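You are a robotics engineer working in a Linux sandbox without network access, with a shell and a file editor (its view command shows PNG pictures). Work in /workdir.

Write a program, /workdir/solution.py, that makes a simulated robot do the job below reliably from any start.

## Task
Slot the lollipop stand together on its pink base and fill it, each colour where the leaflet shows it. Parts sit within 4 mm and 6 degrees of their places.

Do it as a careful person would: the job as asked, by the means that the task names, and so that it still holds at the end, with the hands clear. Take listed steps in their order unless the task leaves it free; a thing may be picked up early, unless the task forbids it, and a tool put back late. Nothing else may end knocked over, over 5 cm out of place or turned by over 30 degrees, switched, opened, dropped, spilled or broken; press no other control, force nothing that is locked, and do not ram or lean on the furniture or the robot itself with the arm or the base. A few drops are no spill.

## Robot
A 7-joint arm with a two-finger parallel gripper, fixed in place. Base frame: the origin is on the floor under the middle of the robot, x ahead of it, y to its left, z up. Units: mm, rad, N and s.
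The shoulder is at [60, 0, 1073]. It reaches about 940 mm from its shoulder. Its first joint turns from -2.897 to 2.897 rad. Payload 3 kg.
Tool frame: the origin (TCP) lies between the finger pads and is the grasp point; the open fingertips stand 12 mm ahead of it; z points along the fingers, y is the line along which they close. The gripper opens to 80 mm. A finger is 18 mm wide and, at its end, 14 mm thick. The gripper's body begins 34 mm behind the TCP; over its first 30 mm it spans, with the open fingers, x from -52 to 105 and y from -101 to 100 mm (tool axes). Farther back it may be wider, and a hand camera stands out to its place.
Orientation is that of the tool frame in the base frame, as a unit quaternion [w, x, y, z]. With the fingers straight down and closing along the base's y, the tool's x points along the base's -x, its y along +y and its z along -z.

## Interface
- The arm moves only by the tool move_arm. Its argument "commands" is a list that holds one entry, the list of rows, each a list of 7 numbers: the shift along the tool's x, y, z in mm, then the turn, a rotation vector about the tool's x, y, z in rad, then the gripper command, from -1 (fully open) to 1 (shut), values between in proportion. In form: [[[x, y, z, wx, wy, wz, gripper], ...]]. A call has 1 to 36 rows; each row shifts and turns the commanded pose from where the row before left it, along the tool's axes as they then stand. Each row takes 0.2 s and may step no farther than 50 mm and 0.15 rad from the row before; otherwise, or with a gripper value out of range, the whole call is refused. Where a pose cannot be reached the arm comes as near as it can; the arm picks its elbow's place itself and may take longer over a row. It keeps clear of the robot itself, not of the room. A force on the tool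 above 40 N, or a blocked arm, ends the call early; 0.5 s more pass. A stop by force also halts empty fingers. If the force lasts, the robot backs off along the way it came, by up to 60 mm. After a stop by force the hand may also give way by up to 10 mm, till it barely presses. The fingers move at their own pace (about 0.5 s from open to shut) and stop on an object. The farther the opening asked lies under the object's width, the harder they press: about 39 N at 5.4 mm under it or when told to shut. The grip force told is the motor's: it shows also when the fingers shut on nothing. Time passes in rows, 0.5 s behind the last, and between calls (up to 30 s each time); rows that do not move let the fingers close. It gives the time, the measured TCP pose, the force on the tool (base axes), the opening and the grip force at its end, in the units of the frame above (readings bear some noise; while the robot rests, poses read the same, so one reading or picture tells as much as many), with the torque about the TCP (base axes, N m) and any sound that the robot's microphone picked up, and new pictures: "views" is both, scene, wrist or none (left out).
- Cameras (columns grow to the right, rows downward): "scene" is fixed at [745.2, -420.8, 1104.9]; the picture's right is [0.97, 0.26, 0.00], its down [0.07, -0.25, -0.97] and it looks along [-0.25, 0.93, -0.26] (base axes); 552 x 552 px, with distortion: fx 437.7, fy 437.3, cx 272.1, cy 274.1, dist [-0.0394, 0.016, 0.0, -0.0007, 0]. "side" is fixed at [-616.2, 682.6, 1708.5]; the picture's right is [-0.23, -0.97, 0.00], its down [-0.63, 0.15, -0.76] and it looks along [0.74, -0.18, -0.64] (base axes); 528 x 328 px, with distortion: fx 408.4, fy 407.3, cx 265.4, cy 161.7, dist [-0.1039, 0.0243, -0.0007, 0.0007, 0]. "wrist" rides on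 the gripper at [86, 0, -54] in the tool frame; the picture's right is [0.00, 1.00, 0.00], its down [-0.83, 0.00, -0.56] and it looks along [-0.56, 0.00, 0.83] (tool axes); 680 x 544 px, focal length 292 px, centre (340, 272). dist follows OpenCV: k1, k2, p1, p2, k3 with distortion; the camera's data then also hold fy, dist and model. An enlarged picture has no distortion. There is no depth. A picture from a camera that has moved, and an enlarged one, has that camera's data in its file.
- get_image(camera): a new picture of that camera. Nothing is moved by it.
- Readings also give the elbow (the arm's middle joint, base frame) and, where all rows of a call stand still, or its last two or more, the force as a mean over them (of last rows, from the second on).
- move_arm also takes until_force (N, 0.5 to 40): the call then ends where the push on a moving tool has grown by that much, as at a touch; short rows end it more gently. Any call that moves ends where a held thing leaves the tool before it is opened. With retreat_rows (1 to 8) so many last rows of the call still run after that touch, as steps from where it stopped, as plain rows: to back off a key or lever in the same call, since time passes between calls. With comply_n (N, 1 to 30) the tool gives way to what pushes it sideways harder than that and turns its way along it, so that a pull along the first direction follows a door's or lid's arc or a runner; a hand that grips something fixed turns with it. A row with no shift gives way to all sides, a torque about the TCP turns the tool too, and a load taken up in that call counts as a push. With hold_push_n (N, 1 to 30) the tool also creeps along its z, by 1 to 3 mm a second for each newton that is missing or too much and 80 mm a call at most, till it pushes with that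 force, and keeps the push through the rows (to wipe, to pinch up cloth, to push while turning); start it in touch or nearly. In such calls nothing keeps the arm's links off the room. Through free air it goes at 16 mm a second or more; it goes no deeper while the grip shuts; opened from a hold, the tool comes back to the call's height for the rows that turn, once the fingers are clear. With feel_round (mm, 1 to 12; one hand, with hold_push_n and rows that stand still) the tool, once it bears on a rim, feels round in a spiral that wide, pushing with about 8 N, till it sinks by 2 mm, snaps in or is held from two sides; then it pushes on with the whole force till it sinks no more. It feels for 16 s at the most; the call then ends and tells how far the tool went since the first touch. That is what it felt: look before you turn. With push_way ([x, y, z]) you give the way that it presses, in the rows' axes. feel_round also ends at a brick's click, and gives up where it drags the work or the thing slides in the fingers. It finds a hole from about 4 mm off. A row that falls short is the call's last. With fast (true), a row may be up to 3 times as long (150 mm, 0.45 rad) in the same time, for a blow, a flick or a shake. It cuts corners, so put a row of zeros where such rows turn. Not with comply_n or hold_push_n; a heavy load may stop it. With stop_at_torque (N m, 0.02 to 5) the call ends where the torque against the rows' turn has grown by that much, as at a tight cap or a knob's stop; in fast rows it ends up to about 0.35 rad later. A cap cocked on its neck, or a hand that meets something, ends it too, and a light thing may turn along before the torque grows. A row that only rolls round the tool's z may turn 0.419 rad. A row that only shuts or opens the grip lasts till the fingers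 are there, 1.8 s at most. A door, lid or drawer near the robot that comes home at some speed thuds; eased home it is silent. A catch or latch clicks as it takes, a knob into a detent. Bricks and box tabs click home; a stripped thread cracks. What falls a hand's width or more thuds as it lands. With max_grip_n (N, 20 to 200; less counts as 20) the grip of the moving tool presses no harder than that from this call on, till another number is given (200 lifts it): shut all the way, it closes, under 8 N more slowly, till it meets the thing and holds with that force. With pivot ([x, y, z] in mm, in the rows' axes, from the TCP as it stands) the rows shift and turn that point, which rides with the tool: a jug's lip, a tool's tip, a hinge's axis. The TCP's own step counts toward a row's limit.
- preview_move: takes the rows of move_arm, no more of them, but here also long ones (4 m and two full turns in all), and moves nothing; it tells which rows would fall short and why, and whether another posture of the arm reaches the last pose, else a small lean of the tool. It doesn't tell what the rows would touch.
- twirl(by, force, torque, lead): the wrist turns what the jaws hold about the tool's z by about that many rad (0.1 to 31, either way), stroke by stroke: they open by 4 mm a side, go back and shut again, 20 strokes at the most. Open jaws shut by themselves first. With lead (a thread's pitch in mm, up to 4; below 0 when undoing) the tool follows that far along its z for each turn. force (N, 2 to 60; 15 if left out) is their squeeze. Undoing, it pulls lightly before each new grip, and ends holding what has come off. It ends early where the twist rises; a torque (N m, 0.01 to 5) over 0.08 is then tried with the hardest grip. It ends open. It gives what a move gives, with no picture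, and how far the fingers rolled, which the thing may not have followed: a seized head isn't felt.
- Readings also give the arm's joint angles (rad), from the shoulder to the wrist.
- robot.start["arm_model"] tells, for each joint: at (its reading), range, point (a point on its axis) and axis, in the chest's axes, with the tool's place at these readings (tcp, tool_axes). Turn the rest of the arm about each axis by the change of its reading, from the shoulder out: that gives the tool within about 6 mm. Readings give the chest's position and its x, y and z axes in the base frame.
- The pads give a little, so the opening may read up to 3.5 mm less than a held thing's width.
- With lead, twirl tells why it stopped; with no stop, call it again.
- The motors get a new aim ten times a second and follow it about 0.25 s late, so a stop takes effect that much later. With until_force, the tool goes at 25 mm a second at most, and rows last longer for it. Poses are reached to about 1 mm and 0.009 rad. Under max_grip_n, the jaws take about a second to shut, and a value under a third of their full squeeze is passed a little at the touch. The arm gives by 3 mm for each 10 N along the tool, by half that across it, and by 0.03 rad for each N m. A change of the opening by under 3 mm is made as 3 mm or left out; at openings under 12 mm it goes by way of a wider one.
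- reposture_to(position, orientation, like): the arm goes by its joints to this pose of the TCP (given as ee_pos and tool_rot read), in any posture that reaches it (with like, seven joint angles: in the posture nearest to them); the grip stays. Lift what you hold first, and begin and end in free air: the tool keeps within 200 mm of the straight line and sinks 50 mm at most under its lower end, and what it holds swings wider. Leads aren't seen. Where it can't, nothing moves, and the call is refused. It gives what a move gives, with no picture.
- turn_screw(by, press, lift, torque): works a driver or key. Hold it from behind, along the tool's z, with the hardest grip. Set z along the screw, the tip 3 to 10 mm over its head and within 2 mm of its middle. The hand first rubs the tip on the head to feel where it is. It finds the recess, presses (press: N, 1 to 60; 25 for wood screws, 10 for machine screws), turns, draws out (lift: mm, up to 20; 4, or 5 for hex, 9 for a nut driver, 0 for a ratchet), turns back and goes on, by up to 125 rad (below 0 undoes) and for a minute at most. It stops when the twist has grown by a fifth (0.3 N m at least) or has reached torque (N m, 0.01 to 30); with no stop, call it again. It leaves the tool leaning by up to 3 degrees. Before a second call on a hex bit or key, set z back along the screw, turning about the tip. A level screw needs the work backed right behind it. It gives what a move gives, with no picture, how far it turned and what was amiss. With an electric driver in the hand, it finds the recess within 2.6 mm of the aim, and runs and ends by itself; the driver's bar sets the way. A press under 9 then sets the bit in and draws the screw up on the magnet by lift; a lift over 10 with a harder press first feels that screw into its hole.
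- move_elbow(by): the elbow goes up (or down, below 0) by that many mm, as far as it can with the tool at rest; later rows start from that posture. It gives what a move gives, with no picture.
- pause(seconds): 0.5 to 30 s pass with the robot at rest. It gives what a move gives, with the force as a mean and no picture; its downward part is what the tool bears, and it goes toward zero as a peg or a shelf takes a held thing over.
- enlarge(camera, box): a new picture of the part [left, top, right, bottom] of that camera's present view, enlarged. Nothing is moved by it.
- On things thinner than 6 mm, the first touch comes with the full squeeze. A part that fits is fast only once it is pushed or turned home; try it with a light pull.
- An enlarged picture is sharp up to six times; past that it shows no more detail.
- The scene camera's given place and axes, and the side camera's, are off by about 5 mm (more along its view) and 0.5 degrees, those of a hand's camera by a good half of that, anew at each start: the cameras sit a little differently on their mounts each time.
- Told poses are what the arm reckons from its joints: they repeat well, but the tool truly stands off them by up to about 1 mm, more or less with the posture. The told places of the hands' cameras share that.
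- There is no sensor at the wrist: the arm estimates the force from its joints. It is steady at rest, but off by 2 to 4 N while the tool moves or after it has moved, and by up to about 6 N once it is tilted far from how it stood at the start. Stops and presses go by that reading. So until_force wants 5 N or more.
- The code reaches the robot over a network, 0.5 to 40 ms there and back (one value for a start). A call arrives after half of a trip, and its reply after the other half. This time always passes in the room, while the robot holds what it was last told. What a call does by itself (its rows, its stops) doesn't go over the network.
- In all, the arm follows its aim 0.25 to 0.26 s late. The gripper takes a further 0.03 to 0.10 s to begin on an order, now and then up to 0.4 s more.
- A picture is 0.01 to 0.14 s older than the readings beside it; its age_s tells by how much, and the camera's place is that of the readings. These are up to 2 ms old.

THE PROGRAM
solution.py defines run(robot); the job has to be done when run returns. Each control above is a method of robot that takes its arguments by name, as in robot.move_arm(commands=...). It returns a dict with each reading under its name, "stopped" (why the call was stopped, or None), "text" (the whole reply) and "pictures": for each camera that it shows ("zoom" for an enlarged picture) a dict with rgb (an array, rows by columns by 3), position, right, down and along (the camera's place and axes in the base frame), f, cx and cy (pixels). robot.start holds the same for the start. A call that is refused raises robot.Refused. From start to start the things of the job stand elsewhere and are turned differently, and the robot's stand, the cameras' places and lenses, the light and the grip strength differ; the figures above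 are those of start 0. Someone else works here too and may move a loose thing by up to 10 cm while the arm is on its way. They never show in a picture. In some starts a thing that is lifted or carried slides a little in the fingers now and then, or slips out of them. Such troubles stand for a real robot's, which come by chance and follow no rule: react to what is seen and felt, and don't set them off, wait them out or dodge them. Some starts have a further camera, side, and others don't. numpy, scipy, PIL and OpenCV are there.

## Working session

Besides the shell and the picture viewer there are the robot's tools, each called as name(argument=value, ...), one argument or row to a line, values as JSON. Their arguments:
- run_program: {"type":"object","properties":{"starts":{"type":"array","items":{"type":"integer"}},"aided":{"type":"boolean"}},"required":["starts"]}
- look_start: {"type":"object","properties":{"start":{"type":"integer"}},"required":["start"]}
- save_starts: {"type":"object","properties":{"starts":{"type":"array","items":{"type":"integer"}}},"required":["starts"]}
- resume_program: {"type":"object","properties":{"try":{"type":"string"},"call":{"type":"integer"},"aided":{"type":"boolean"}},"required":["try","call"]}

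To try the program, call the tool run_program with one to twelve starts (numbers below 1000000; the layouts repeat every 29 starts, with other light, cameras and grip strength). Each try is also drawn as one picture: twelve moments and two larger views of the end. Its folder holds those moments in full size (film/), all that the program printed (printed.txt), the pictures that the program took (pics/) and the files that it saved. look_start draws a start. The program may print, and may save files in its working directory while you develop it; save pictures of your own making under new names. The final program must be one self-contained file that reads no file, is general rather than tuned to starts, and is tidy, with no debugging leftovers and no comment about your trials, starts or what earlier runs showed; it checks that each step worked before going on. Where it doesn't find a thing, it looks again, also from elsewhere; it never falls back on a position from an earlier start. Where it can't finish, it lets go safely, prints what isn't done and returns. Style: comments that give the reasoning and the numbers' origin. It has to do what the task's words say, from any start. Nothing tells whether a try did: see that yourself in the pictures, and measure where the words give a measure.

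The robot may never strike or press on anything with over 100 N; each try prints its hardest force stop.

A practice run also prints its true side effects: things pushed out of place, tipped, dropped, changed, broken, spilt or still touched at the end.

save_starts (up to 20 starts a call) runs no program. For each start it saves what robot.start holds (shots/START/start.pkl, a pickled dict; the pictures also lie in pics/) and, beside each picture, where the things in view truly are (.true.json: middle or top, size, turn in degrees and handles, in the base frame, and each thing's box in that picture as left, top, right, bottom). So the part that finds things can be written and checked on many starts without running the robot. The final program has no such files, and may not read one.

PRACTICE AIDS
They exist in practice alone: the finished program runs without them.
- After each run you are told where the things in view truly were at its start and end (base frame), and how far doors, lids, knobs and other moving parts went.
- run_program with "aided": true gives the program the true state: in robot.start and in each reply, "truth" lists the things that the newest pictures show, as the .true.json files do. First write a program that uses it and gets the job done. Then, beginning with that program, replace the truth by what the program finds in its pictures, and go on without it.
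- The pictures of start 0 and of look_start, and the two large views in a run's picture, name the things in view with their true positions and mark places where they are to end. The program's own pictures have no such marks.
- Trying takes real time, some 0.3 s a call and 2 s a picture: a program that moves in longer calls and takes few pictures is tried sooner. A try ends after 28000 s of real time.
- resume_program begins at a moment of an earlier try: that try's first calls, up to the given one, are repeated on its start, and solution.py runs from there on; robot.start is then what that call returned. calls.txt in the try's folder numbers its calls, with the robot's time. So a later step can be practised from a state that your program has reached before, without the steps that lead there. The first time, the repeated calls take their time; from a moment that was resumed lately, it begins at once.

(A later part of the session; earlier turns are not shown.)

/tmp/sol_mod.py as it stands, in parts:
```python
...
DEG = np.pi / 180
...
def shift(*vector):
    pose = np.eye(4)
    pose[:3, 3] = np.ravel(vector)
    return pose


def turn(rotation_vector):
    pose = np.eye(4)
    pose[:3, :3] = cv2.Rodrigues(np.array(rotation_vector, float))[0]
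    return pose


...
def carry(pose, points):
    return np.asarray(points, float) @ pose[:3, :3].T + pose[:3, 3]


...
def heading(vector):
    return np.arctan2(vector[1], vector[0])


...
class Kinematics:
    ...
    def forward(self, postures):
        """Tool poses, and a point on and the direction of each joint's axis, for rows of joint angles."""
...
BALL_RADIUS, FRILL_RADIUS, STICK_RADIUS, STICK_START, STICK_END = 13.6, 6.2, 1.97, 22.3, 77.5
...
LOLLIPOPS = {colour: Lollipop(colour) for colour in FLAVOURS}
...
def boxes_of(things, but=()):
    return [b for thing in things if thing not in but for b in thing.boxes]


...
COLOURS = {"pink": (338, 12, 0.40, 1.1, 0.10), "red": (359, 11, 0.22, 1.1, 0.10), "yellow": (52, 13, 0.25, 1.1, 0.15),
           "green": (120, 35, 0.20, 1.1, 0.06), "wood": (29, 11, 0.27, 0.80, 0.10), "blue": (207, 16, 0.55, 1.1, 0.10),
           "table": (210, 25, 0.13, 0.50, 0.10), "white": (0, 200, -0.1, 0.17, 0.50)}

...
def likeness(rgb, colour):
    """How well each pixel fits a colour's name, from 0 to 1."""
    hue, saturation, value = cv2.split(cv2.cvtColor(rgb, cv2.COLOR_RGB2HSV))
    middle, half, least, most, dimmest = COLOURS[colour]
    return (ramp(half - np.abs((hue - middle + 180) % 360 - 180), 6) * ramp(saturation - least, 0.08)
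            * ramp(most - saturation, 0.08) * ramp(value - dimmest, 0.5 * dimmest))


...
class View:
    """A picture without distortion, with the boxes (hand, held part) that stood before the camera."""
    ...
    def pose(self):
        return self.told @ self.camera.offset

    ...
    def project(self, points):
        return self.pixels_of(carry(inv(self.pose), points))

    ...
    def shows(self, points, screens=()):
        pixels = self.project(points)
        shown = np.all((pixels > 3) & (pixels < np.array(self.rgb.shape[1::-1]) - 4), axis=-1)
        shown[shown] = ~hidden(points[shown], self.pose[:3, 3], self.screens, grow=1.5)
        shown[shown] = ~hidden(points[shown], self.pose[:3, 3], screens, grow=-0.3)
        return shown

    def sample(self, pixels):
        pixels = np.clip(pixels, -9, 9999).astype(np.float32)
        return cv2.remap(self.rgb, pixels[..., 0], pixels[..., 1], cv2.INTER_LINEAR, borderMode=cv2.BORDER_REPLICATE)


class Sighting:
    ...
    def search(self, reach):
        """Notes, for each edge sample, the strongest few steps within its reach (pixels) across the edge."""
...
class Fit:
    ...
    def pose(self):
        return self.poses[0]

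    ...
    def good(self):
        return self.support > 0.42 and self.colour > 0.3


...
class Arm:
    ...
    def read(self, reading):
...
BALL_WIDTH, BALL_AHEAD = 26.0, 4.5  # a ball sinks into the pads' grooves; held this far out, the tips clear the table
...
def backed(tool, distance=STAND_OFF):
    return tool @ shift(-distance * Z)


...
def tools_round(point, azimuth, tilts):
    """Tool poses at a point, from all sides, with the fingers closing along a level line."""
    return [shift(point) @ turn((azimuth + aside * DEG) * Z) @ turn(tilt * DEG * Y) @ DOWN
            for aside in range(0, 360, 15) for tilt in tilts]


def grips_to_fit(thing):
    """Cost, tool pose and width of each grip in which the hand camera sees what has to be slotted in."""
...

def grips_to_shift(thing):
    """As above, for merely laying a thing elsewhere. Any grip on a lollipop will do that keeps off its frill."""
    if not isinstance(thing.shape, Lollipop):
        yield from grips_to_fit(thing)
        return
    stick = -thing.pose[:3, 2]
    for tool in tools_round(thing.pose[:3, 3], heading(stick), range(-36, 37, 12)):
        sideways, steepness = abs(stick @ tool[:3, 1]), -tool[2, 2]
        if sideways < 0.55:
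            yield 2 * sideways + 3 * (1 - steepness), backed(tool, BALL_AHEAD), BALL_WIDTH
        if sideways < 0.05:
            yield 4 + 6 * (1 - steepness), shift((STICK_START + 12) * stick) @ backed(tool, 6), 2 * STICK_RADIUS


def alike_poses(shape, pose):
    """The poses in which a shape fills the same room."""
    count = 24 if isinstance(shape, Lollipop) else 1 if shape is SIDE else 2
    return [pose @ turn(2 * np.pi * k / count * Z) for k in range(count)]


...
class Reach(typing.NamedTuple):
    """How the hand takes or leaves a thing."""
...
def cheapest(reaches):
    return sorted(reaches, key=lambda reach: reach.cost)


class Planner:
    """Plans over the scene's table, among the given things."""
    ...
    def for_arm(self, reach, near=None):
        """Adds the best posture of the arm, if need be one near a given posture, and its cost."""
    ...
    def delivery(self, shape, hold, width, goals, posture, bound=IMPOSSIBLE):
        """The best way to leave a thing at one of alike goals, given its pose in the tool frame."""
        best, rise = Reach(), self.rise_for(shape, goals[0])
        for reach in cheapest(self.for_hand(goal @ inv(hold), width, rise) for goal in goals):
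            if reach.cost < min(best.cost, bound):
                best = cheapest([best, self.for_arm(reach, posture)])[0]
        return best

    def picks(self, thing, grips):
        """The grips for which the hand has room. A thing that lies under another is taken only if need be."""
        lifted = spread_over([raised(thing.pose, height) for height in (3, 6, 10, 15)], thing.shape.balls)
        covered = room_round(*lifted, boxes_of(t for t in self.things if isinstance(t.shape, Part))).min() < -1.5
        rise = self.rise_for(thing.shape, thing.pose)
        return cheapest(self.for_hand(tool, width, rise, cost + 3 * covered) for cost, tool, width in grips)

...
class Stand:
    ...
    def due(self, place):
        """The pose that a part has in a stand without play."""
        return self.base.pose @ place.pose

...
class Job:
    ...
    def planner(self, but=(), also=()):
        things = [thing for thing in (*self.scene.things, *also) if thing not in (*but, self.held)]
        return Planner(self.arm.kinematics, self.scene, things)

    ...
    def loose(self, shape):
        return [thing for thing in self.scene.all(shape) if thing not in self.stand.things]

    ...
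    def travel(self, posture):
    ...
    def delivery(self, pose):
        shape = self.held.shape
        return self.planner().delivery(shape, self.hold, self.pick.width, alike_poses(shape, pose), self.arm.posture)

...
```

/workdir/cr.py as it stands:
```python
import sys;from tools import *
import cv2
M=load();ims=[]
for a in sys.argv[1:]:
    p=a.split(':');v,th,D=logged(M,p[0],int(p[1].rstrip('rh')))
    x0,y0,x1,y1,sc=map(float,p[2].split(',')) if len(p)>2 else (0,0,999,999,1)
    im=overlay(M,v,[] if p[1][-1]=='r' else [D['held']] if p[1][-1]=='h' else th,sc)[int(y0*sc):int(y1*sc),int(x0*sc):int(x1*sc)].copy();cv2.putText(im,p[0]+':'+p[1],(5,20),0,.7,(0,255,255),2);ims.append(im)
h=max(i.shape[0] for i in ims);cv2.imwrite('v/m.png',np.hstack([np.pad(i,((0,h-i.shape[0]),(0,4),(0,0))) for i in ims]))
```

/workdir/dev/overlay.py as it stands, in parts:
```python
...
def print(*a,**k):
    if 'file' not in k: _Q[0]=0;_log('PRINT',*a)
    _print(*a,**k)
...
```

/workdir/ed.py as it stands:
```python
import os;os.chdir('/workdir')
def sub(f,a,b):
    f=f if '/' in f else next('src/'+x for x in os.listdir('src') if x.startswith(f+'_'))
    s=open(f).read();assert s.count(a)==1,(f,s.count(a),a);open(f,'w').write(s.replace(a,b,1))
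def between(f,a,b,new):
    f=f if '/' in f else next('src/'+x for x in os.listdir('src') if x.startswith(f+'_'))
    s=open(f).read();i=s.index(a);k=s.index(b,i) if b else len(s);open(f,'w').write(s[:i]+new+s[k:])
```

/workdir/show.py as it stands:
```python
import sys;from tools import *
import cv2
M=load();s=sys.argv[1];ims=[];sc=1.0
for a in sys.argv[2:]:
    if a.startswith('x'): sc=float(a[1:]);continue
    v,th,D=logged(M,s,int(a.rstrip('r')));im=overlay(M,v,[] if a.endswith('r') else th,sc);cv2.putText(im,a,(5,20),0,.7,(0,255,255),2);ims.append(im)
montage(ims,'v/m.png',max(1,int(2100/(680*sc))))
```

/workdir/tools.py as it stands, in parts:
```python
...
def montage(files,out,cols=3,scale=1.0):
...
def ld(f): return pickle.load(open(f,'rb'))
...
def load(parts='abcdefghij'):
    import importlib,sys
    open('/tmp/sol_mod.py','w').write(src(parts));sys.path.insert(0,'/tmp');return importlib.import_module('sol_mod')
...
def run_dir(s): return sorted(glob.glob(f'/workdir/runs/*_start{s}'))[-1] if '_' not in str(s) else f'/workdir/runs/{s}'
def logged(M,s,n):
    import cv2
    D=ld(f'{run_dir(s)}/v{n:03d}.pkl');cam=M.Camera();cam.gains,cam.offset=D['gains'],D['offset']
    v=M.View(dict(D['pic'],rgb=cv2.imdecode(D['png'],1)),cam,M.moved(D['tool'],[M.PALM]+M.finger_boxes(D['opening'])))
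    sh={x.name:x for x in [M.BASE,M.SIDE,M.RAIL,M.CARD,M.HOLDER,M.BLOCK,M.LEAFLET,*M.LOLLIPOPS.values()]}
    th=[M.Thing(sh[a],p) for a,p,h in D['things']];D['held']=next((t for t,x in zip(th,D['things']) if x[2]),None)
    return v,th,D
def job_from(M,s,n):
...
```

```bash
cd /workdir && python3 cr.py 11:77:200,0,480,544,1 11:93r:200,0,480,544,1 11:41r 15:93:150,0,550,544,1 13:125:150,0,550,544,1; sed -n 283,303p runs/025_start13/log.txt | cut -c1-170; sed -n 200,220p runs/025_start15/log.txt | cut -c1-170; python3 - <<'E'
import sys;sys.path.insert(0,'/workdir')
from tools import *
import cv2
M=load()
for s,n in ((11,77),(11,93),(6,26),(7,20),(9,20),(10,40),(12,50),(13,3),(14,4),(15,4),(4,4)):
    v,th,D=logged(M,s,n);c=[t for t in th if t.shape is M.CARD]
    if not c: continue
    p=M.carry(c[0].pose,[[x,0,92] for x in range(-100,100,5)]);p=p[v.shows(p)]
    if len(p): print(s,n,np.median(cv2.cvtColor(v.sample(v.project(p)[None]),cv2.COLOR_RGB2HSV)[0],0).round(2), np.median(cv2.cvtColor(v.rgb,cv2.COLOR_RGB2HSV)[M.likeness(v.rgb,'table')>.5],0).round(2))
E
```

```text
  601 c410     held green  v 122 sup 0.64 first 0.71/2 slid [-0.1  0.2  0.1] [-0.  -0.1 -0. ] err [-0.1 -1.3  0.2] 1 op 26.4
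  601 c410     stand v [121] share 0.91 n 507 d [-0.1  1.2 -1.1] l[ 0. -0.  0.]t0 r[ 0.2 -0.2  0. ]t0 f[0.  0.5 0.2]t0 b[-0.4  0.3  0.4]t0
  601 c410   misfit [-0.3 -0.1 22.6]
  601 c410   hover 0 [-0.3 -0.1 22.6] F [ 4.7 -0.9 -0.8]
  605 c411    ! move_arm stopped in row 15: TOUCH {} [5.3, -3.1, -1.9] 26.0
  605 c411   lower [ 0.5 -0.6  2. ] F [ 2.8 -5.5 -1.9]
  605 c413    ! enlarge  {'1.73 times; it has an f, cx and cy of its own': ''} None None
  605 c413     held green  v 124 sup 0.73 first 0.73/2 slid [-0.1  0.3  0.1] [-0.2 -0.1  0.2] err [-0.5 -1.2  0.8] 1 op 26.0
  605 c413     stand v [123] share 0.93 n 377 d [-0.3  1.  -0.8] l[-0.1 -0.   0. ]t0 r[ 0.2 -0.2 -0. ]t0 f[-0.1  0.5  0.1]t0 b[-0.8  0.1  0.3]t0
  605 c413   misfit [0.3 0.  2. ]
  606 c414 RELEASE [ 6.  -3.1 -1.8]
  611 c418     stand v [125] share 0.95 n 606 d [-0.2  0.7 -1.1] l[-0.  -0.1  0. ]t0 r[ 0.2 -0.2 -0. ]t0 f[0.1 0.5 0. ]t0 b[-0.7  0.1  0.1]t0
  611 c418     fit green  1 v [125] sup 0.74 col 0.71 n 61 d [0.2 0.1 0. ] [-1.4  0.3 -0.1] err [ 0.3 -1.   0.7] 5
  611 c418 INSPECT
  630 c431     stand v [126, 127, 128] share 0.93 n 2661 d [ 0.4  0.7 -0.3] l[ 0.  -0.1  0. ]t0 r[ 0. -0.  0.]t0 f[0.1 0.3 0. ]t0 b[-0.2  0.2  0. ]t0
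  630 c431     fit card 1 v [126, 127, 128] sup 0.77 col 0.56 n 486 d [-0.3  0.  -1.1] [ 0.5 -1.   0.2] err [0.2 0.5 0. ] 0
  630 c431     fit green  1 v [126, 127, 128] sup 0.65 col 0.93 n 111 d [ 0.2  1.  -1.6] [ 0.1 -0.5  0. ] err [ 0.8 -0.7  0.2] 5
  630 c431     fit red lo 1 v [126, 127, 128] sup 0.75 col 0.92 n 126 d [ 1.1  0.1 -0.7] [ 1.3  2.2 -0.1] err [ 1.7 -1.8  0. ] 6
  630 c431     fit yellow 1 v [126, 127, 128] sup 0.66 col 0.80 n 127 d [ 1.9  1.1 -1.3] [-0.8  3.7 -0.2] err [ 1.7 -2.   0.8] 5
  630 c431     fit red lo 1 v [126, 127, 128] sup 0.40 col 0.85 n 122 d [1.2 1.1 0.7] [-1.7  1.6 -0.2] err [0.4 5.5 2.8] 5
  630 c431   NOT SITTING red lollipop in the front rail
  491 c323     stand v [89] share 0.94 n 493 d [-0.2 -1.1 -0.9] l[-0.1 -0.2 -0. ]t0 r[ 0.  -0.3 -0. ]t0 f[0. 0. 0.]t0 b[-0.3  0.7 -0. ]t0
  491 c323   misfit [ 0.4  1.3 22.7]
  492 c324   hover 0 [-0.1  0.5 21.3] F [-1.   0.4  2.4]
  496 c325    ! move_arm stopped in row 14: TOUCH {} [0.4, -0.8, 2.9] 25.8
  496 c325   lower [0.2 0.  1.7] F [ 0.9 -0.2  2.9]
  496 c327    ! enlarge  {'1.64 times; it has an f, cx and cy of its own': ''} None None
  496 c327     held yellow v 92 sup 0.77 first 1.00/2 slid [-0.1 -0.1  0.1] [-0.  -0.4 -0.1] err [-0.4 -0.7  1.7] 1 op 25.8
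  496 c327     stand v [91] share 0.96 n 564 d [-0.2 -1.5 -1.1] l[-0.5 -0.2 -0. ]t0 r[-0.1  0.1 -0. ]t0 f[-0.4  0.1  0. ]t0 b[-0.6  0.6  0.3]t0
  496 c327   misfit [0.2 0.5 2.1]
  497 c328 RELEASE [-0.3 -0.1  2.6]
  502 c332     stand v [93] share 0.96 n 697 d [-0.3 -0.8 -0.1] l[-0.3 -0.2 -0. ]t0 r[ 0.1 -0.1 -0. ]t0 f[-0.2  0.1  0. ]t0 b[-0.   0.3 -0. ]t0
  502 c332     fit yellow 1 v [93] sup 0.84 col 0.79 n 61 d [-3.1 -8.3 -0.7] [ 5.  -1.9 -0.1] err [-1.5 -2.7  2.6] 6
  502 c332   NOT SITTING yellow lollipop in the back rail
  502 c332 INSPECT
  521 c345     stand v [94, 95, 96] share 0.96 n 3718 d [-0.5  0.3 -0.3] l[-0. -0.  0.]t0 r[-0.  -0.1  0. ]t0 f[-0.1  0.5  0. ]t0 b[-0.1  0.2  0. ]t0
  521 c345     fit rail 1 v [94, 95, 96] sup 0.98 col 0.99 n 867 d [0.1 0.2 0.1] [ 0.1 -0.3  0. ] err [1.5 1.  1.9] 0
  521 c345     fit card 1 v [94, 95, 96] sup 0.74 col 0.60 n 530 d [ 0.2  0.3 -0.7] [-0.1  0.1 -0. ] err [0.7 0.8 2.1] 0
  521 c345     fit green  1 v [94, 95, 96] sup 0.81 col 0.96 n 127 d [-2.5  0.8 -1.4] [ 1.1 -5.2  0.3] err [1.3 1.6 1.3] 4
  521 c345     fit red lo 1 v [94, 95, 96] sup 0.78 col 0.88 n 131 d [ 1.9 -0.5 -0.9] [ 4.3 -2.1 -0.1] err [1.2 1.1 1. ] 6
  521 c345     fit yellow 1 v [94, 95, 96] sup 0.66 col 0.89 n 125 d [-0.8  0.5 -0.5] [0.  1.3 0.1] err [-0.9 -1.   1.8] 6
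  521 c345   NOT SITTING yellow lollipop in the back rail
11 77 [211.37   0.5    0.7 ] [2.0967e+02 1.9000e-01 6.7000e-01]
11 93 [217.65   0.27   0.51] [2.0962e+02 1.9000e-01 6.5000e-01]
6 26 [209.91   0.67   0.71] [211.8    0.27   0.55]
12 50 [2.0987e+02 7.2000e-01 1.9000e-01] [213.54   0.29   0.55]
```

View /workdir/v/m.png

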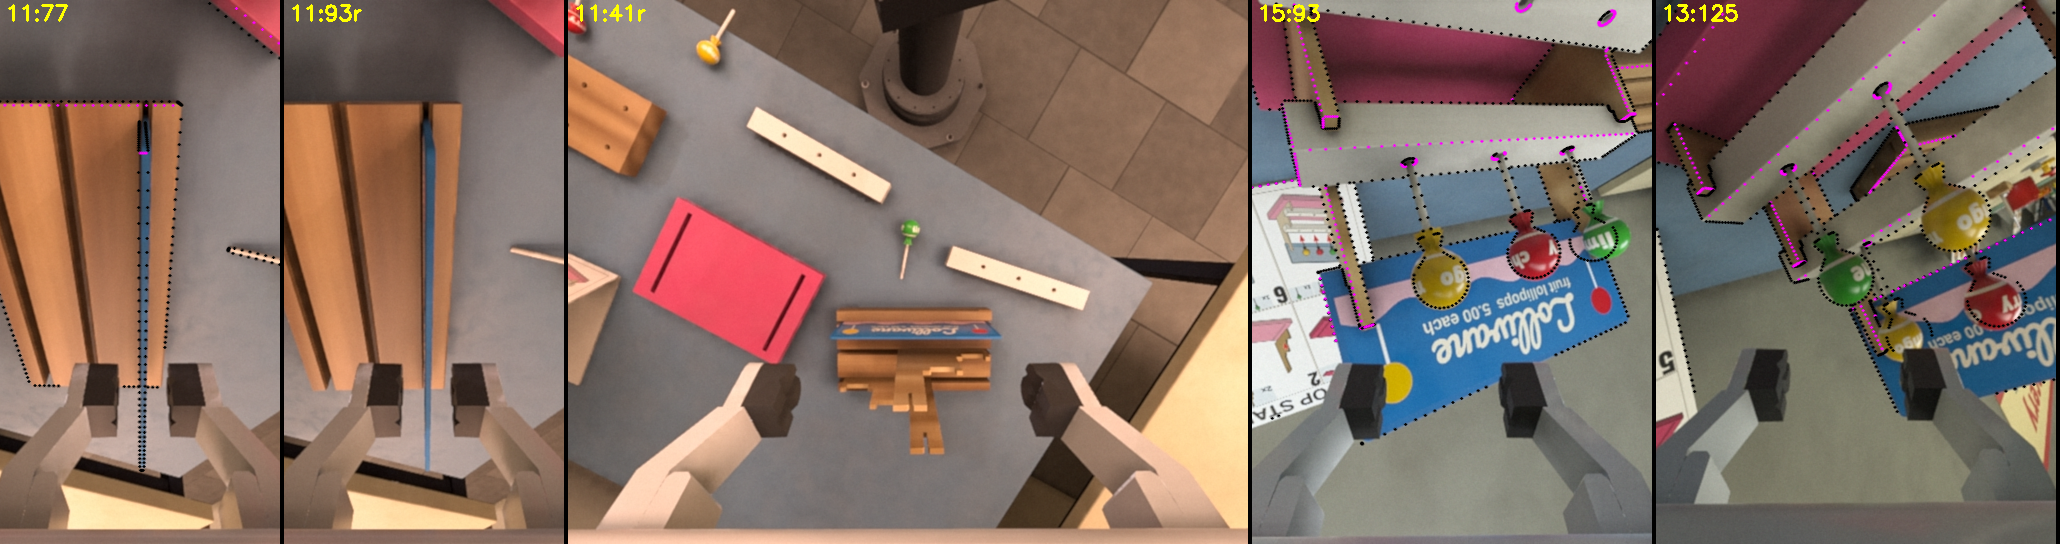

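```bash
cd /workdir && cat > /tmp/c.py <<'E'
import sys;sys.path.insert(0,'/workdir')
from tools import *
import cv2,re
np.set_printoptions(precision=2,suppress=True,linewidth=200)
M=load()
hsv=lambda c:cv2.cvtColor(np.float32(c)[None,None],cv2.COLOR_RGB2HSV)[0,0]
for s in (0,1,2,3,4,5,6,7,8,9,10,11,12,13,14,15,18):
    n0=int(re.search(r' v \[(\d+)\]',open(run_dir(s)+'/log.txt').read()).group(1))
    v0,th,D=logged(M,s,n0);acc={}
    for n in range(2,n0):
        v,_,_=logged(M,s,n);v=M.View(dict(ld(f'{run_dir(s)}/v{n:03d}.pkl')['pic'],rgb=v.raw),v0.camera,v.screens)
        for t in th:
            k=t.shape.name
            p={'card':[[x,y,z] for x in range(-70,70,5) for y in(-2,2) for z in (86,)],'rail':[[x,8,22.5] for x in range(-100,100,5)],'base':[[x,y,24.5] for x in range(-60,60,15) for y in range(-60,60,15)],
               'drilled block':[[x,0,28.5] for x in range(-80,80,5)]}.get(k)
            if 'lolli' in k: p=t.shape.inside
            if p is None: continue
            p=M.carry(t.pose,p);p=p[v.shows(p,M.boxes_of(th,[t] if 'lolli' in k else []))]
            if len(p): acc.setdefault(k,[]).append(v.sample(v.project(p)[None])[0])
        p=np.array([[x,y,0] for x in range(-250,250,20) for y in range(-250,250,20)])+th[0].pose[:3,3]+[0,0,.5];p=p[v.shows(p,M.boxes_of(th))]
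        if len(p): acc.setdefault('table',[]).append(v.sample(v.project(p)[None])[0])
    m={k:np.median(np.vstack(a),0) for k,a in acc.items()}
    g=np.array([.66,.83,1])/m['table'];g/=g.min()
    f=lambda g:' '.join('%s %3.0f %.2f'%(k[:3],*hsv(m[k]*g)[:2]) for k in('table','rail','card','base','drilled block','red lollipop','yellow lollipop'))
    print('%2d'%s,f(1),'|',f(g)[13:],'%.2f'%m['rail'].max())
E
python3 /tmp/c.py
```

```text
 0 tab 215 0.30 rai 181 0.00 car 211 0.65 bas 338 0.59 dri  31 0.37 red 355 0.52 yel  48 0.51 | rai 174 0.06 car 210 0.67 bas 336 0.56 dri  37 0.34 red 355 0.49 yel  54 0.49 1.00
 1 tab 214 0.28 rai  13 0.03 car 210 0.75 bas 340 0.59 dri  31 0.43 red 357 0.51 yel  47 0.64 | rai 192 0.06 car 211 0.77 bas 336 0.55 dri  37 0.37 red 355 0.47 yel  53 0.60 0.96
 2 tab 213 0.29 rai 321 0.01 car 209 0.73 bas 339 0.58 dri  32 0.42 red 356 0.56 yel  49 0.60 | rai 198 0.07 car 209 0.75 bas 336 0.55 dri  37 0.37 red 355 0.53 yel  54 0.57 0.84
 3 tab 214 0.29 rai  18 0.04 car 210 0.73 bas 341 0.60 dri  31 0.44 red 356 0.60 yel  47 0.71 | rai 176 0.05 car 209 0.75 bas 337 0.57 dri  36 0.39 red 356 0.57 yel  52 0.69 0.84
 4 tab 213 0.27 rai  26 0.05 car 214 0.48 bas 341 0.59 dri  31 0.44 red 357 0.48 yel  47 0.63 | rai 186 0.05 car 213 0.53 bas 336 0.56 dri  36 0.38 red 354 0.44 yel  52 0.59 1.00
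 5 tab 213 0.25 rai 280 0.02 car 214 0.58 bas 340 0.57 dri  32 0.44 red 356 0.44 yel  49 0.49 | rai 207 0.12 car 214 0.63 bas 334 0.53 dri  38 0.36 red 351 0.39 yel  59 0.43 1.00
 6 tab 213 0.25 rai  27 0.06 car 211 0.68 bas 340 0.59 dri  32 0.43 red 356 0.61 yel  48 0.63 | rai 190 0.06 car 211 0.72 bas 334 0.55 dri  38 0.36 red 354 0.57 yel  55 0.58 0.96
 7 tab 212 0.26 rai 332 0.01 car 210 0.56 bas 341 0.57 dri  32 0.43 red 357 0.39 yel  49 0.62 | rai 203 0.10 car 210 0.61 bas 335 0.53 dri  37 0.36 red 352 0.34 yel  56 0.58 0.99
 8 tab 213 0.28 rai  17 0.04 car 216 0.61 bas 341 0.59 dri  32 0.39 red 357 0.62 yel  47 0.61 | rai 190 0.04 car 216 0.64 bas 337 0.56 dri  37 0.33 red 356 0.59 yel  53 0.58 0.89
 9 tab 213 0.27 rai  44 0.01 car 211 0.68 bas 341 0.59 dri  32 0.41 red 356 0.61 yel  50 0.69 | rai 194 0.08 car 211 0.71 bas 336 0.56 dri  37 0.35 red 355 0.58 yel  55 0.66 1.00
10 tab 212 0.28 rai  29 0.02 car 211 0.67 bas 341 0.59 dri  32 0.40 red 356 0.55 yel  49 0.71 | rai 193 0.07 car 212 0.70 bas 337 0.56 dri  37 0.34 red 354 0.52 yel  54 0.68 1.00
11 tab 211 0.20 rai 180 0.00 car 209 0.67 bas 344 0.59 dri  32 0.47 red 358 0.58 yel  55 0.56 | rai 205 0.17 car 211 0.73 bas 335 0.54 dri  40 0.36 red 354 0.53 yel  68 0.50 1.00
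12 tab 215 0.31 rai 257 0.04 car 210 0.75 bas 338 0.58 dri  32 0.40 red 356 0.53 yel  48 0.50 | rai 202 0.07 car 209 0.76 bas 336 0.55 dri  38 0.37 red 356 0.50 yel  54 0.47 0.98
13 tab 212 0.25 rai  29 0.07 car 210 0.72 bas 342 0.59 dri  32 0.45 red 359 0.50 yel  44 0.59 | rai 188 0.05 car 211 0.75 bas 336 0.56 dri  38 0.38 red 356 0.45 yel  51 0.54 0.91
14 tab 212 0.26 rai  24 0.01 car 211 0.48 bas 341 0.58 dri  32 0.42 red 357 0.50 yel  48 0.67 | rai 198 0.09 car 211 0.54 bas 335 0.54 dri  38 0.35 red 354 0.46 yel  53 0.63 0.93
15 tab 212 0.25 rai   9 0.02 car 208 0.71 bas 340 0.57 dri  32 0.42 red 358 0.48 yel  47 0.51 | rai 203 0.09 car 208 0.74 bas 334 0.53 dri  38 0.35 red 354 0.43 yel  56 0.45 0.94
18 tab 218 0.29 rai 317 0.03 car 215 0.66 bas 338 0.59 dri  30 0.42 red 355 0.68 yel  46 0.67 | rai 179 0.06 car 212 0.69 bas 336 0.55 dri  38 0.37 red 355 0.65 yel  53 0.65 0.84
```

```bash
cd /workdir && grep -E 'LAY|laid|TAKE|SEAT|PRINT' runs/025_start12/log.txt | cut -c1-150; echo; grep -E 'LAY|laid|TAKE|SEAT|PRINT' runs/025_start15/log.txt | cut -c1-150; python3 show.py 12 9r 10r; cp v/m.png v/a.png; python3 show.py 15 94 95 96;cp v/m.png v/b.png; python3 -c "
from tools import *
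montage(['runs/025_start12/film/'+sorted(__import__('os').listdir('runs/025_start12/film'))[-1],'runs/025_start15/film/'+sorted(__import__('os').listdir('runs/025_start15/film'))[-1]],'v/c.png')"; ls runs/025_start12/film; python3 cr.py 12:3r 12:77 15:3r
```

```text
   29 c25  LAY red lollipop
   29 c25  laid False
   29 c25  LAY green lollipop
   29 c25  TAKE green lollipop [826.6 213.8 754.1] cost 3.0 gap 40 rise 40 z [ 2.5 -3.2 -9.1] cpu 32
   90 c48  laid True
   90 c48  TAKE side [345.7 618.8 747.1] cost 0.7 gap 47 rise 40 z [ -0.   0. -10.] cpu 34
  110 c61  SEAT left side
  127 c75  TAKE side [436.1 635.3 747.2] cost 0.9 gap 47 rise 40 z [  0.   0. -10.] cpu 35
  142 c86  SEAT right side
  162 c102 TAKE rail [301.5 446.3 740.7] cost 0.6 gap 44 rise 40 z [ -0.   0. -10.] cpu 37
  178 c114 SEAT front rail
  202 c129 TAKE rail [592.3  69.6 740.8] cost 0.7 gap 44 rise 40 z [  0.  -0. -10.] cpu 41
  222 c143 SEAT back rail
  241 c156 TAKE card [370.7 565.2 746.7] cost 0.7 gap 17 rise 50 z [  0.1   0.  -10. ] cpu 42
  256 c168 SEAT header card
  296 c194 TAKE green lollipop [708.3 -56.8 754.5] cost 0.8 gap 40 rise 40 z [ 4.7  3.6 -8.1] cpu 48
  317 c206 SEAT green lollipop in the back rail
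  342 c225 TAKE red lollipop [545.  178.9 754.7] cost 2.3 gap 40 rise 40 z [-4.3  4.  -8.1] cpu 50
  357 c237 SEAT red lollipop in the back rail
  380 c255 TAKE yellow lollipop [820.7 -18.6 754.5] cost 1.3 gap 40 rise 40 z [ 5.4  2.3 -8.1] cpu 54
  400 c269 SEAT yellow lollipop in the back rail
  426 c289 LAY red lollipop
  426 c289 laid False
  426 c289 PRINT Not finished: the red lollipop cannot be reached. Not in place: red lollipop in the front rail, yellow lollipop in the front rail, gr
  426 c289 PRINT t 426.5 calls 289 pics 87 cpu 56

   32 c26  LAY red lollipop
   32 c26  TAKE red lollipop [655.7 472.8 755.9] cost 2.4 gap 40 rise 50 z [ -0.   0. -10.] cpu 32
   95 c49  laid True
   95 c49  LAY red lollipop
   95 c49  TAKE red lollipop [824.5 343.9 755.7] cost 4.3 gap 40 rise 40 z [ 3.7  1.8 -9.1] cpu 41
  142 c76  laid True
  142 c76  LAY green lollipop
  142 c76  laid False
  142 c76  TAKE side [373.3 685.3 748.1] cost 1.0 gap 47 rise 40 z [  0.   0. -10.] cpu 42
  162 c89  SEAT left side
  181 c104 TAKE side [463.5 669.1 748.6] cost 1.4 gap 47 rise 40 z [  0.1  -0.  -10. ] cpu 43
  196 c115 SEAT right side
  218 c131 TAKE rail [407.6 329.2 741.8] cost 0.6 gap 44 rise 40 z [  0.   0. -10.] cpu 45
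  231 c142 SEAT front rail
  256 c159 TAKE rail [250.6 565.2 741.7] cost 0.8 gap 44 rise 40 z [  0.  -0. -10.] cpu 47
  279 c174 SEAT back rail
  306 c192 TAKE card [378.5 627.2 748.8] cost 0.9 gap 17 rise 40 z [  0.1   0.2 -10. ] cpu 49
  328 c207 SEAT header card
  370 c235 TAKE green lollipop [609.1 117.4 755.3] cost 0.7 gap 40 rise 40 z [ 4.8  3.4 -8.1] cpu 54
  391 c247 SEAT green lollipop in the back rail
  415 c265 TAKE red lollipop [754.6  -0.6 755.4] cost 1.0 gap 40 rise 40 z [ 5.2  2.7 -8.1] cpu 56
  433 c278 SEAT red lollipop in the back rail
  460 c299 TAKE yellow lollipop [736.8  76.5 755.4] cost 2.5 gap 40 rise 40 z [-4.3  1.5 -8.9] cpu 58
  479 c313 SEAT yellow lollipop in the back rail
  521 c345 PRINT Trying again: the yellow lollipop in the back rail does not sit right
  540 c357 LAY green lollipop
  540 c357 laid False
  540 c357 TAKE yellow lollipop [594.3 359.7 914.6] cost 4.1 gap 40 rise 40 z [ 5.2  4.8 -7.1] cpu 68
  565 c372 SEAT yellow lollipop in the back rail
  583 c389 TAKE red lollipop [797.6 -64.9 755.4] cost 1.2 gap 40 rise 40 z [ 4.5  3.8 -8.1] cpu 71
  603 c403 SEAT red lollipop in the front rail
  631 c424 TAKE yellow lollipop [534.9 220.2 755.5] cost 4.0 gap 40 rise 40 z [ 0.7 -4.5 -8.9] cpu 72
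  646 c437 SEAT yellow lollipop in the front rail
  676 c456 LAY green lollipop
  676 c456 laid False
  676 c456 PRINT Not finished: the green lollipop cannot be reached. Not in place: green lollipop in the front rail.
  676 c456 PRINT t 676.5 calls 456 pics 132 cpu 78
00_0s.png
01_23s.png
02_67s.png
03_92s.png
04_108s.png
05_139s.png
06_166s.png
07_208s.png
08_244s.png
09_303s.png
10_356s.png
11_426s.png
```

View /workdir/v/m.png

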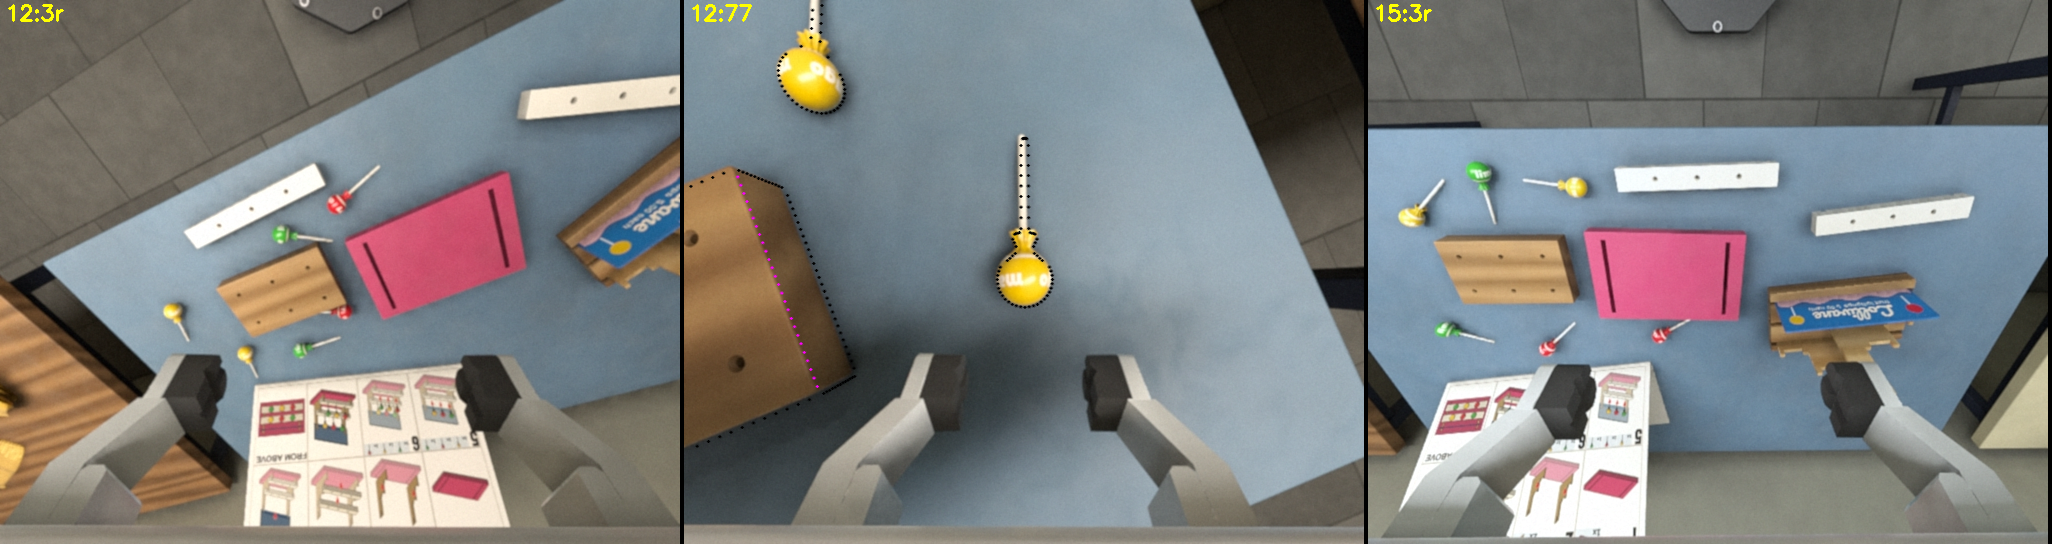

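```bash
cd /workdir && cat > /tmp/e.py <<'E'
import sys;sys.path.insert(0,'/workdir')
from ed import *
between('g','def grips_to_shift','def alike_poses','''def grips_to_shift(thing):
    """As above, for merely laying a thing elsewhere. Any grip on a lollipop will do that keeps off its frill."""
    if not isinstance(thing.shape, Lollipop):
        yield from grips_to_fit(thing)
        return
    stick = -thing.pose[:3, 2]
    for tool in tools_round(thing.pose[:3, 3], heading(stick), range(-48, 49, 12)):
        sideways, steepness = stick @ tool[:3, 1], -tool[2, 2]
        if abs(sideways) < 0.05:
            yield 4 + 6 * (1 - steepness), shift((STICK_START + 12) * stick) @ backed(tool, 6), 2 * STICK_RADIUS
        if abs(sideways) < 0.55:
            yield 2 * abs(sideways) + 3 * (1 - steepness), backed(tool, BALL_AHEAD), BALL_WIDTH
        else:  # with the very tips, one of which stays over the stick
            rolled = tool @ turn(-14 * DEG * np.sign(sideways) * X)
            if stick @ rolled[:3, 2] > 0.3:
                yield 4 + 3 * (1 - steepness), backed(rolled, 9.5), BALL_WIDTH


''')
sub('d','"blue": (207, 16, 0.55, 1.1, 0.10)','"blue": (210, 16, 0.44, 1.1, 0.10)')
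sub('d','"table": (210, 25, 0.13, 0.50, 0.10), "white": (0, 200, -0.1, 0.17, 0.50)','"table": (212, 25, 0.11, 0.48, 0.10), "white": (0, 200, -0.1, 0.15, 0.50)')
sub('d','self.support > 0.42 and self.colour > 0.3','self.support > 0.42 and self.support * self.colour > 0.14')
E
python3 /tmp/e.py; cat > /tmp/w.py <<'E'
import sys;sys.path.insert(0,'/workdir')
from tools import *
np.set_printoptions(precision=1,suppress=True,linewidth=200)
M=load();from sol_mod import *
for s,n,k,w in ((13,34,2,30),(14,77,5,26),(14,86,5,26)):
    j,v,D=job_from(M,s,n);j.pick=Reach(width=w);p=j.stand.places[k]
    drop=j.delivery(j.stand.due(p));print(s,drop.cost,j.arm.posture,drop.laden)
    ra=Planner.rooms_along
    def f(self,P,b):
        r=ra(self,P,b);print('   ',len(P),r.min().round(),r.argmin(),len(r),self.kinematics.forward(P)[0][:,2,3]);return r
    Planner.rooms_along=f
    j.arm.swing_to=None
    try: j.travel(drop.laden)
    except Exception as e: print(e)
    Planner.rooms_along=ra
for s,n,c,k in ((12,12,'red',8),(15,30,'green',10),('022_start1',None,None,None)):
    if n is None: continue
    j,v,D=job_from(M,s,n)
    for t in j.loose(LOLLIPOPS[c]):
        pl=j.planner([t]);ps=cheapest(pl.for_arm(p) for p in pl.picks(t,grips_to_shift(t)))[:4]
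        print(s,t.pose[:3,3],[(round(float(p.cost),1),p.gap,p.tool is not None and (-t.pose[:3,2]@p.tool[:3,:3])) for p in ps])
E
python3 /tmp/w.py
```

```text
13 0.4563102213386687 [ 0.   0.3  0.8  2.7 -0.9  0.3 -0.4] [ 0.4  0.3  0.6  2.3 -0.2  0.6  0.6]
    2 37.0 0 2 [794.8 794.8]
    2 20.0 0 2 [880.1 880.1]
    3 -13.0 32 37 [794.8 837.2 880.1]
    4 -12.0 41 47 [794.8 882.  878.9 880.1]
    5 -8.0 25 58 [794.8 932.  918.5 919.8 880.1]
    5 1.0 29 65 [794.8 956.1 958.5 959.6 880.1]
    5 -6.0 23 72 [794.8 997.  998.5 999.4 880.1]
    5 -16.0 28 83 [ 794.8 1047.7 1048.6 1049.3  880.1]
    5 -26.0 34 95 [ 794.8 1108.1 1108.7 1109.2  880.1]
there is no clear way
14 0.9953054836842559 [ 0.1  0.5 -0.1  2.2 -1.2  0.3 -1.1] [ 2.2  0.7 -1.4  2.3 -2.1 -0.  -3.3]
    2 40.0 0 2 [798.1 798.1]
    2 19.0 0 2 [953.8 953.8]
    4 -11.0 64 79 [798.1 849.6 901.2 953.8]
    5 -2.0 65 96 [798.1 952.9 952.6 952.  953.8]
    6 5.0 68 106 [798.1 992.7 992.4 991.1 993.4 953.8]
    6 5.0 77 112 [ 798.1 1032.6 1032.2 1031.2 1033.1  953.8]
    6 -5.0 106 121 [ 798.1 1072.5 1072.1 1071.2 1073.   953.8]
    6 -15.0 111 131 [ 798.1 1122.5 1122.1 1121.2 1122.8  953.8]
    6 -19.0 117 143 [ 798.1 1182.5 1182.1 1181.1 1183.2  953.8]
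there is no clear way
14 0.9916134374867223 [ 0.1  0.5 -0.1  2.2 -1.2  0.3 -1.1] [ 2.2  0.7 -1.4  2.3 -2.1 -0.  -3.3]
    2 40.0 0 2 [798.6 798.6]
    2 19.0 0 2 [954.5 954.5]
    4 -10.0 65 79 [798.6 850.2 901.8 954.5]
    5 -2.0 65 96 [798.6 953.6 953.3 952.7 954.5]
    6 4.0 68 106 [798.6 993.4 993.1 991.8 994.1 954.5]
    6 5.0 77 112 [ 798.6 1033.3 1032.9 1031.9 1033.8  954.5]
    6 -5.0 106 121 [ 798.6 1073.2 1072.8 1071.9 1073.7  954.5]
    6 -14.0 111 131 [ 798.6 1123.1 1122.7 1121.8 1123.6  954.5]
    6 -19.0 117 143 [ 798.6 1183.1 1182.7 1181.8 1184.3  954.5]
there is no clear way
12 [545.  178.9 754.7] [(2.5, 40, array([-0.9, -0.5,  0.2])), (2.5, 40, array([0.9, 0.5, 0.2])), (2.6, 33, array([0.8, 0.5, 0.3])), (2.7, 33, array([-0.8, -0.5,  0.3]))]
12 [714.1 255.2 754.7] [(5.3, 40, array([-0.3,  0.9,  0.4])), (5.4, 40, array([-0.5,  0.8,  0.4])), (5.4, 40, array([ 0.5, -0.8,  0.4])), (5.5, 40, array([ 0.3, -0.9,  0.4]))]
15 [609.1 117.4 755.3] [(0.4, 40, array([-1. , -0. ,  0.1])), (0.4, 40, array([ 1. , -0. ,  0.1])), (0.4, 40, array([-0.9, -0. ,  0.4])), (0.5, 40, array([-1. , -0. , -0.1]))]
15 [910.6 192.2 755.4] [(8.7, 33, array([-0.1, -0.9,  0.4])), (10.7, 40, array([ 0.1, -0.9,  0.5])), (13.3, 40, array([-0.1, -0.9,  0.3])), (1000.0, 0.0, False)]
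```

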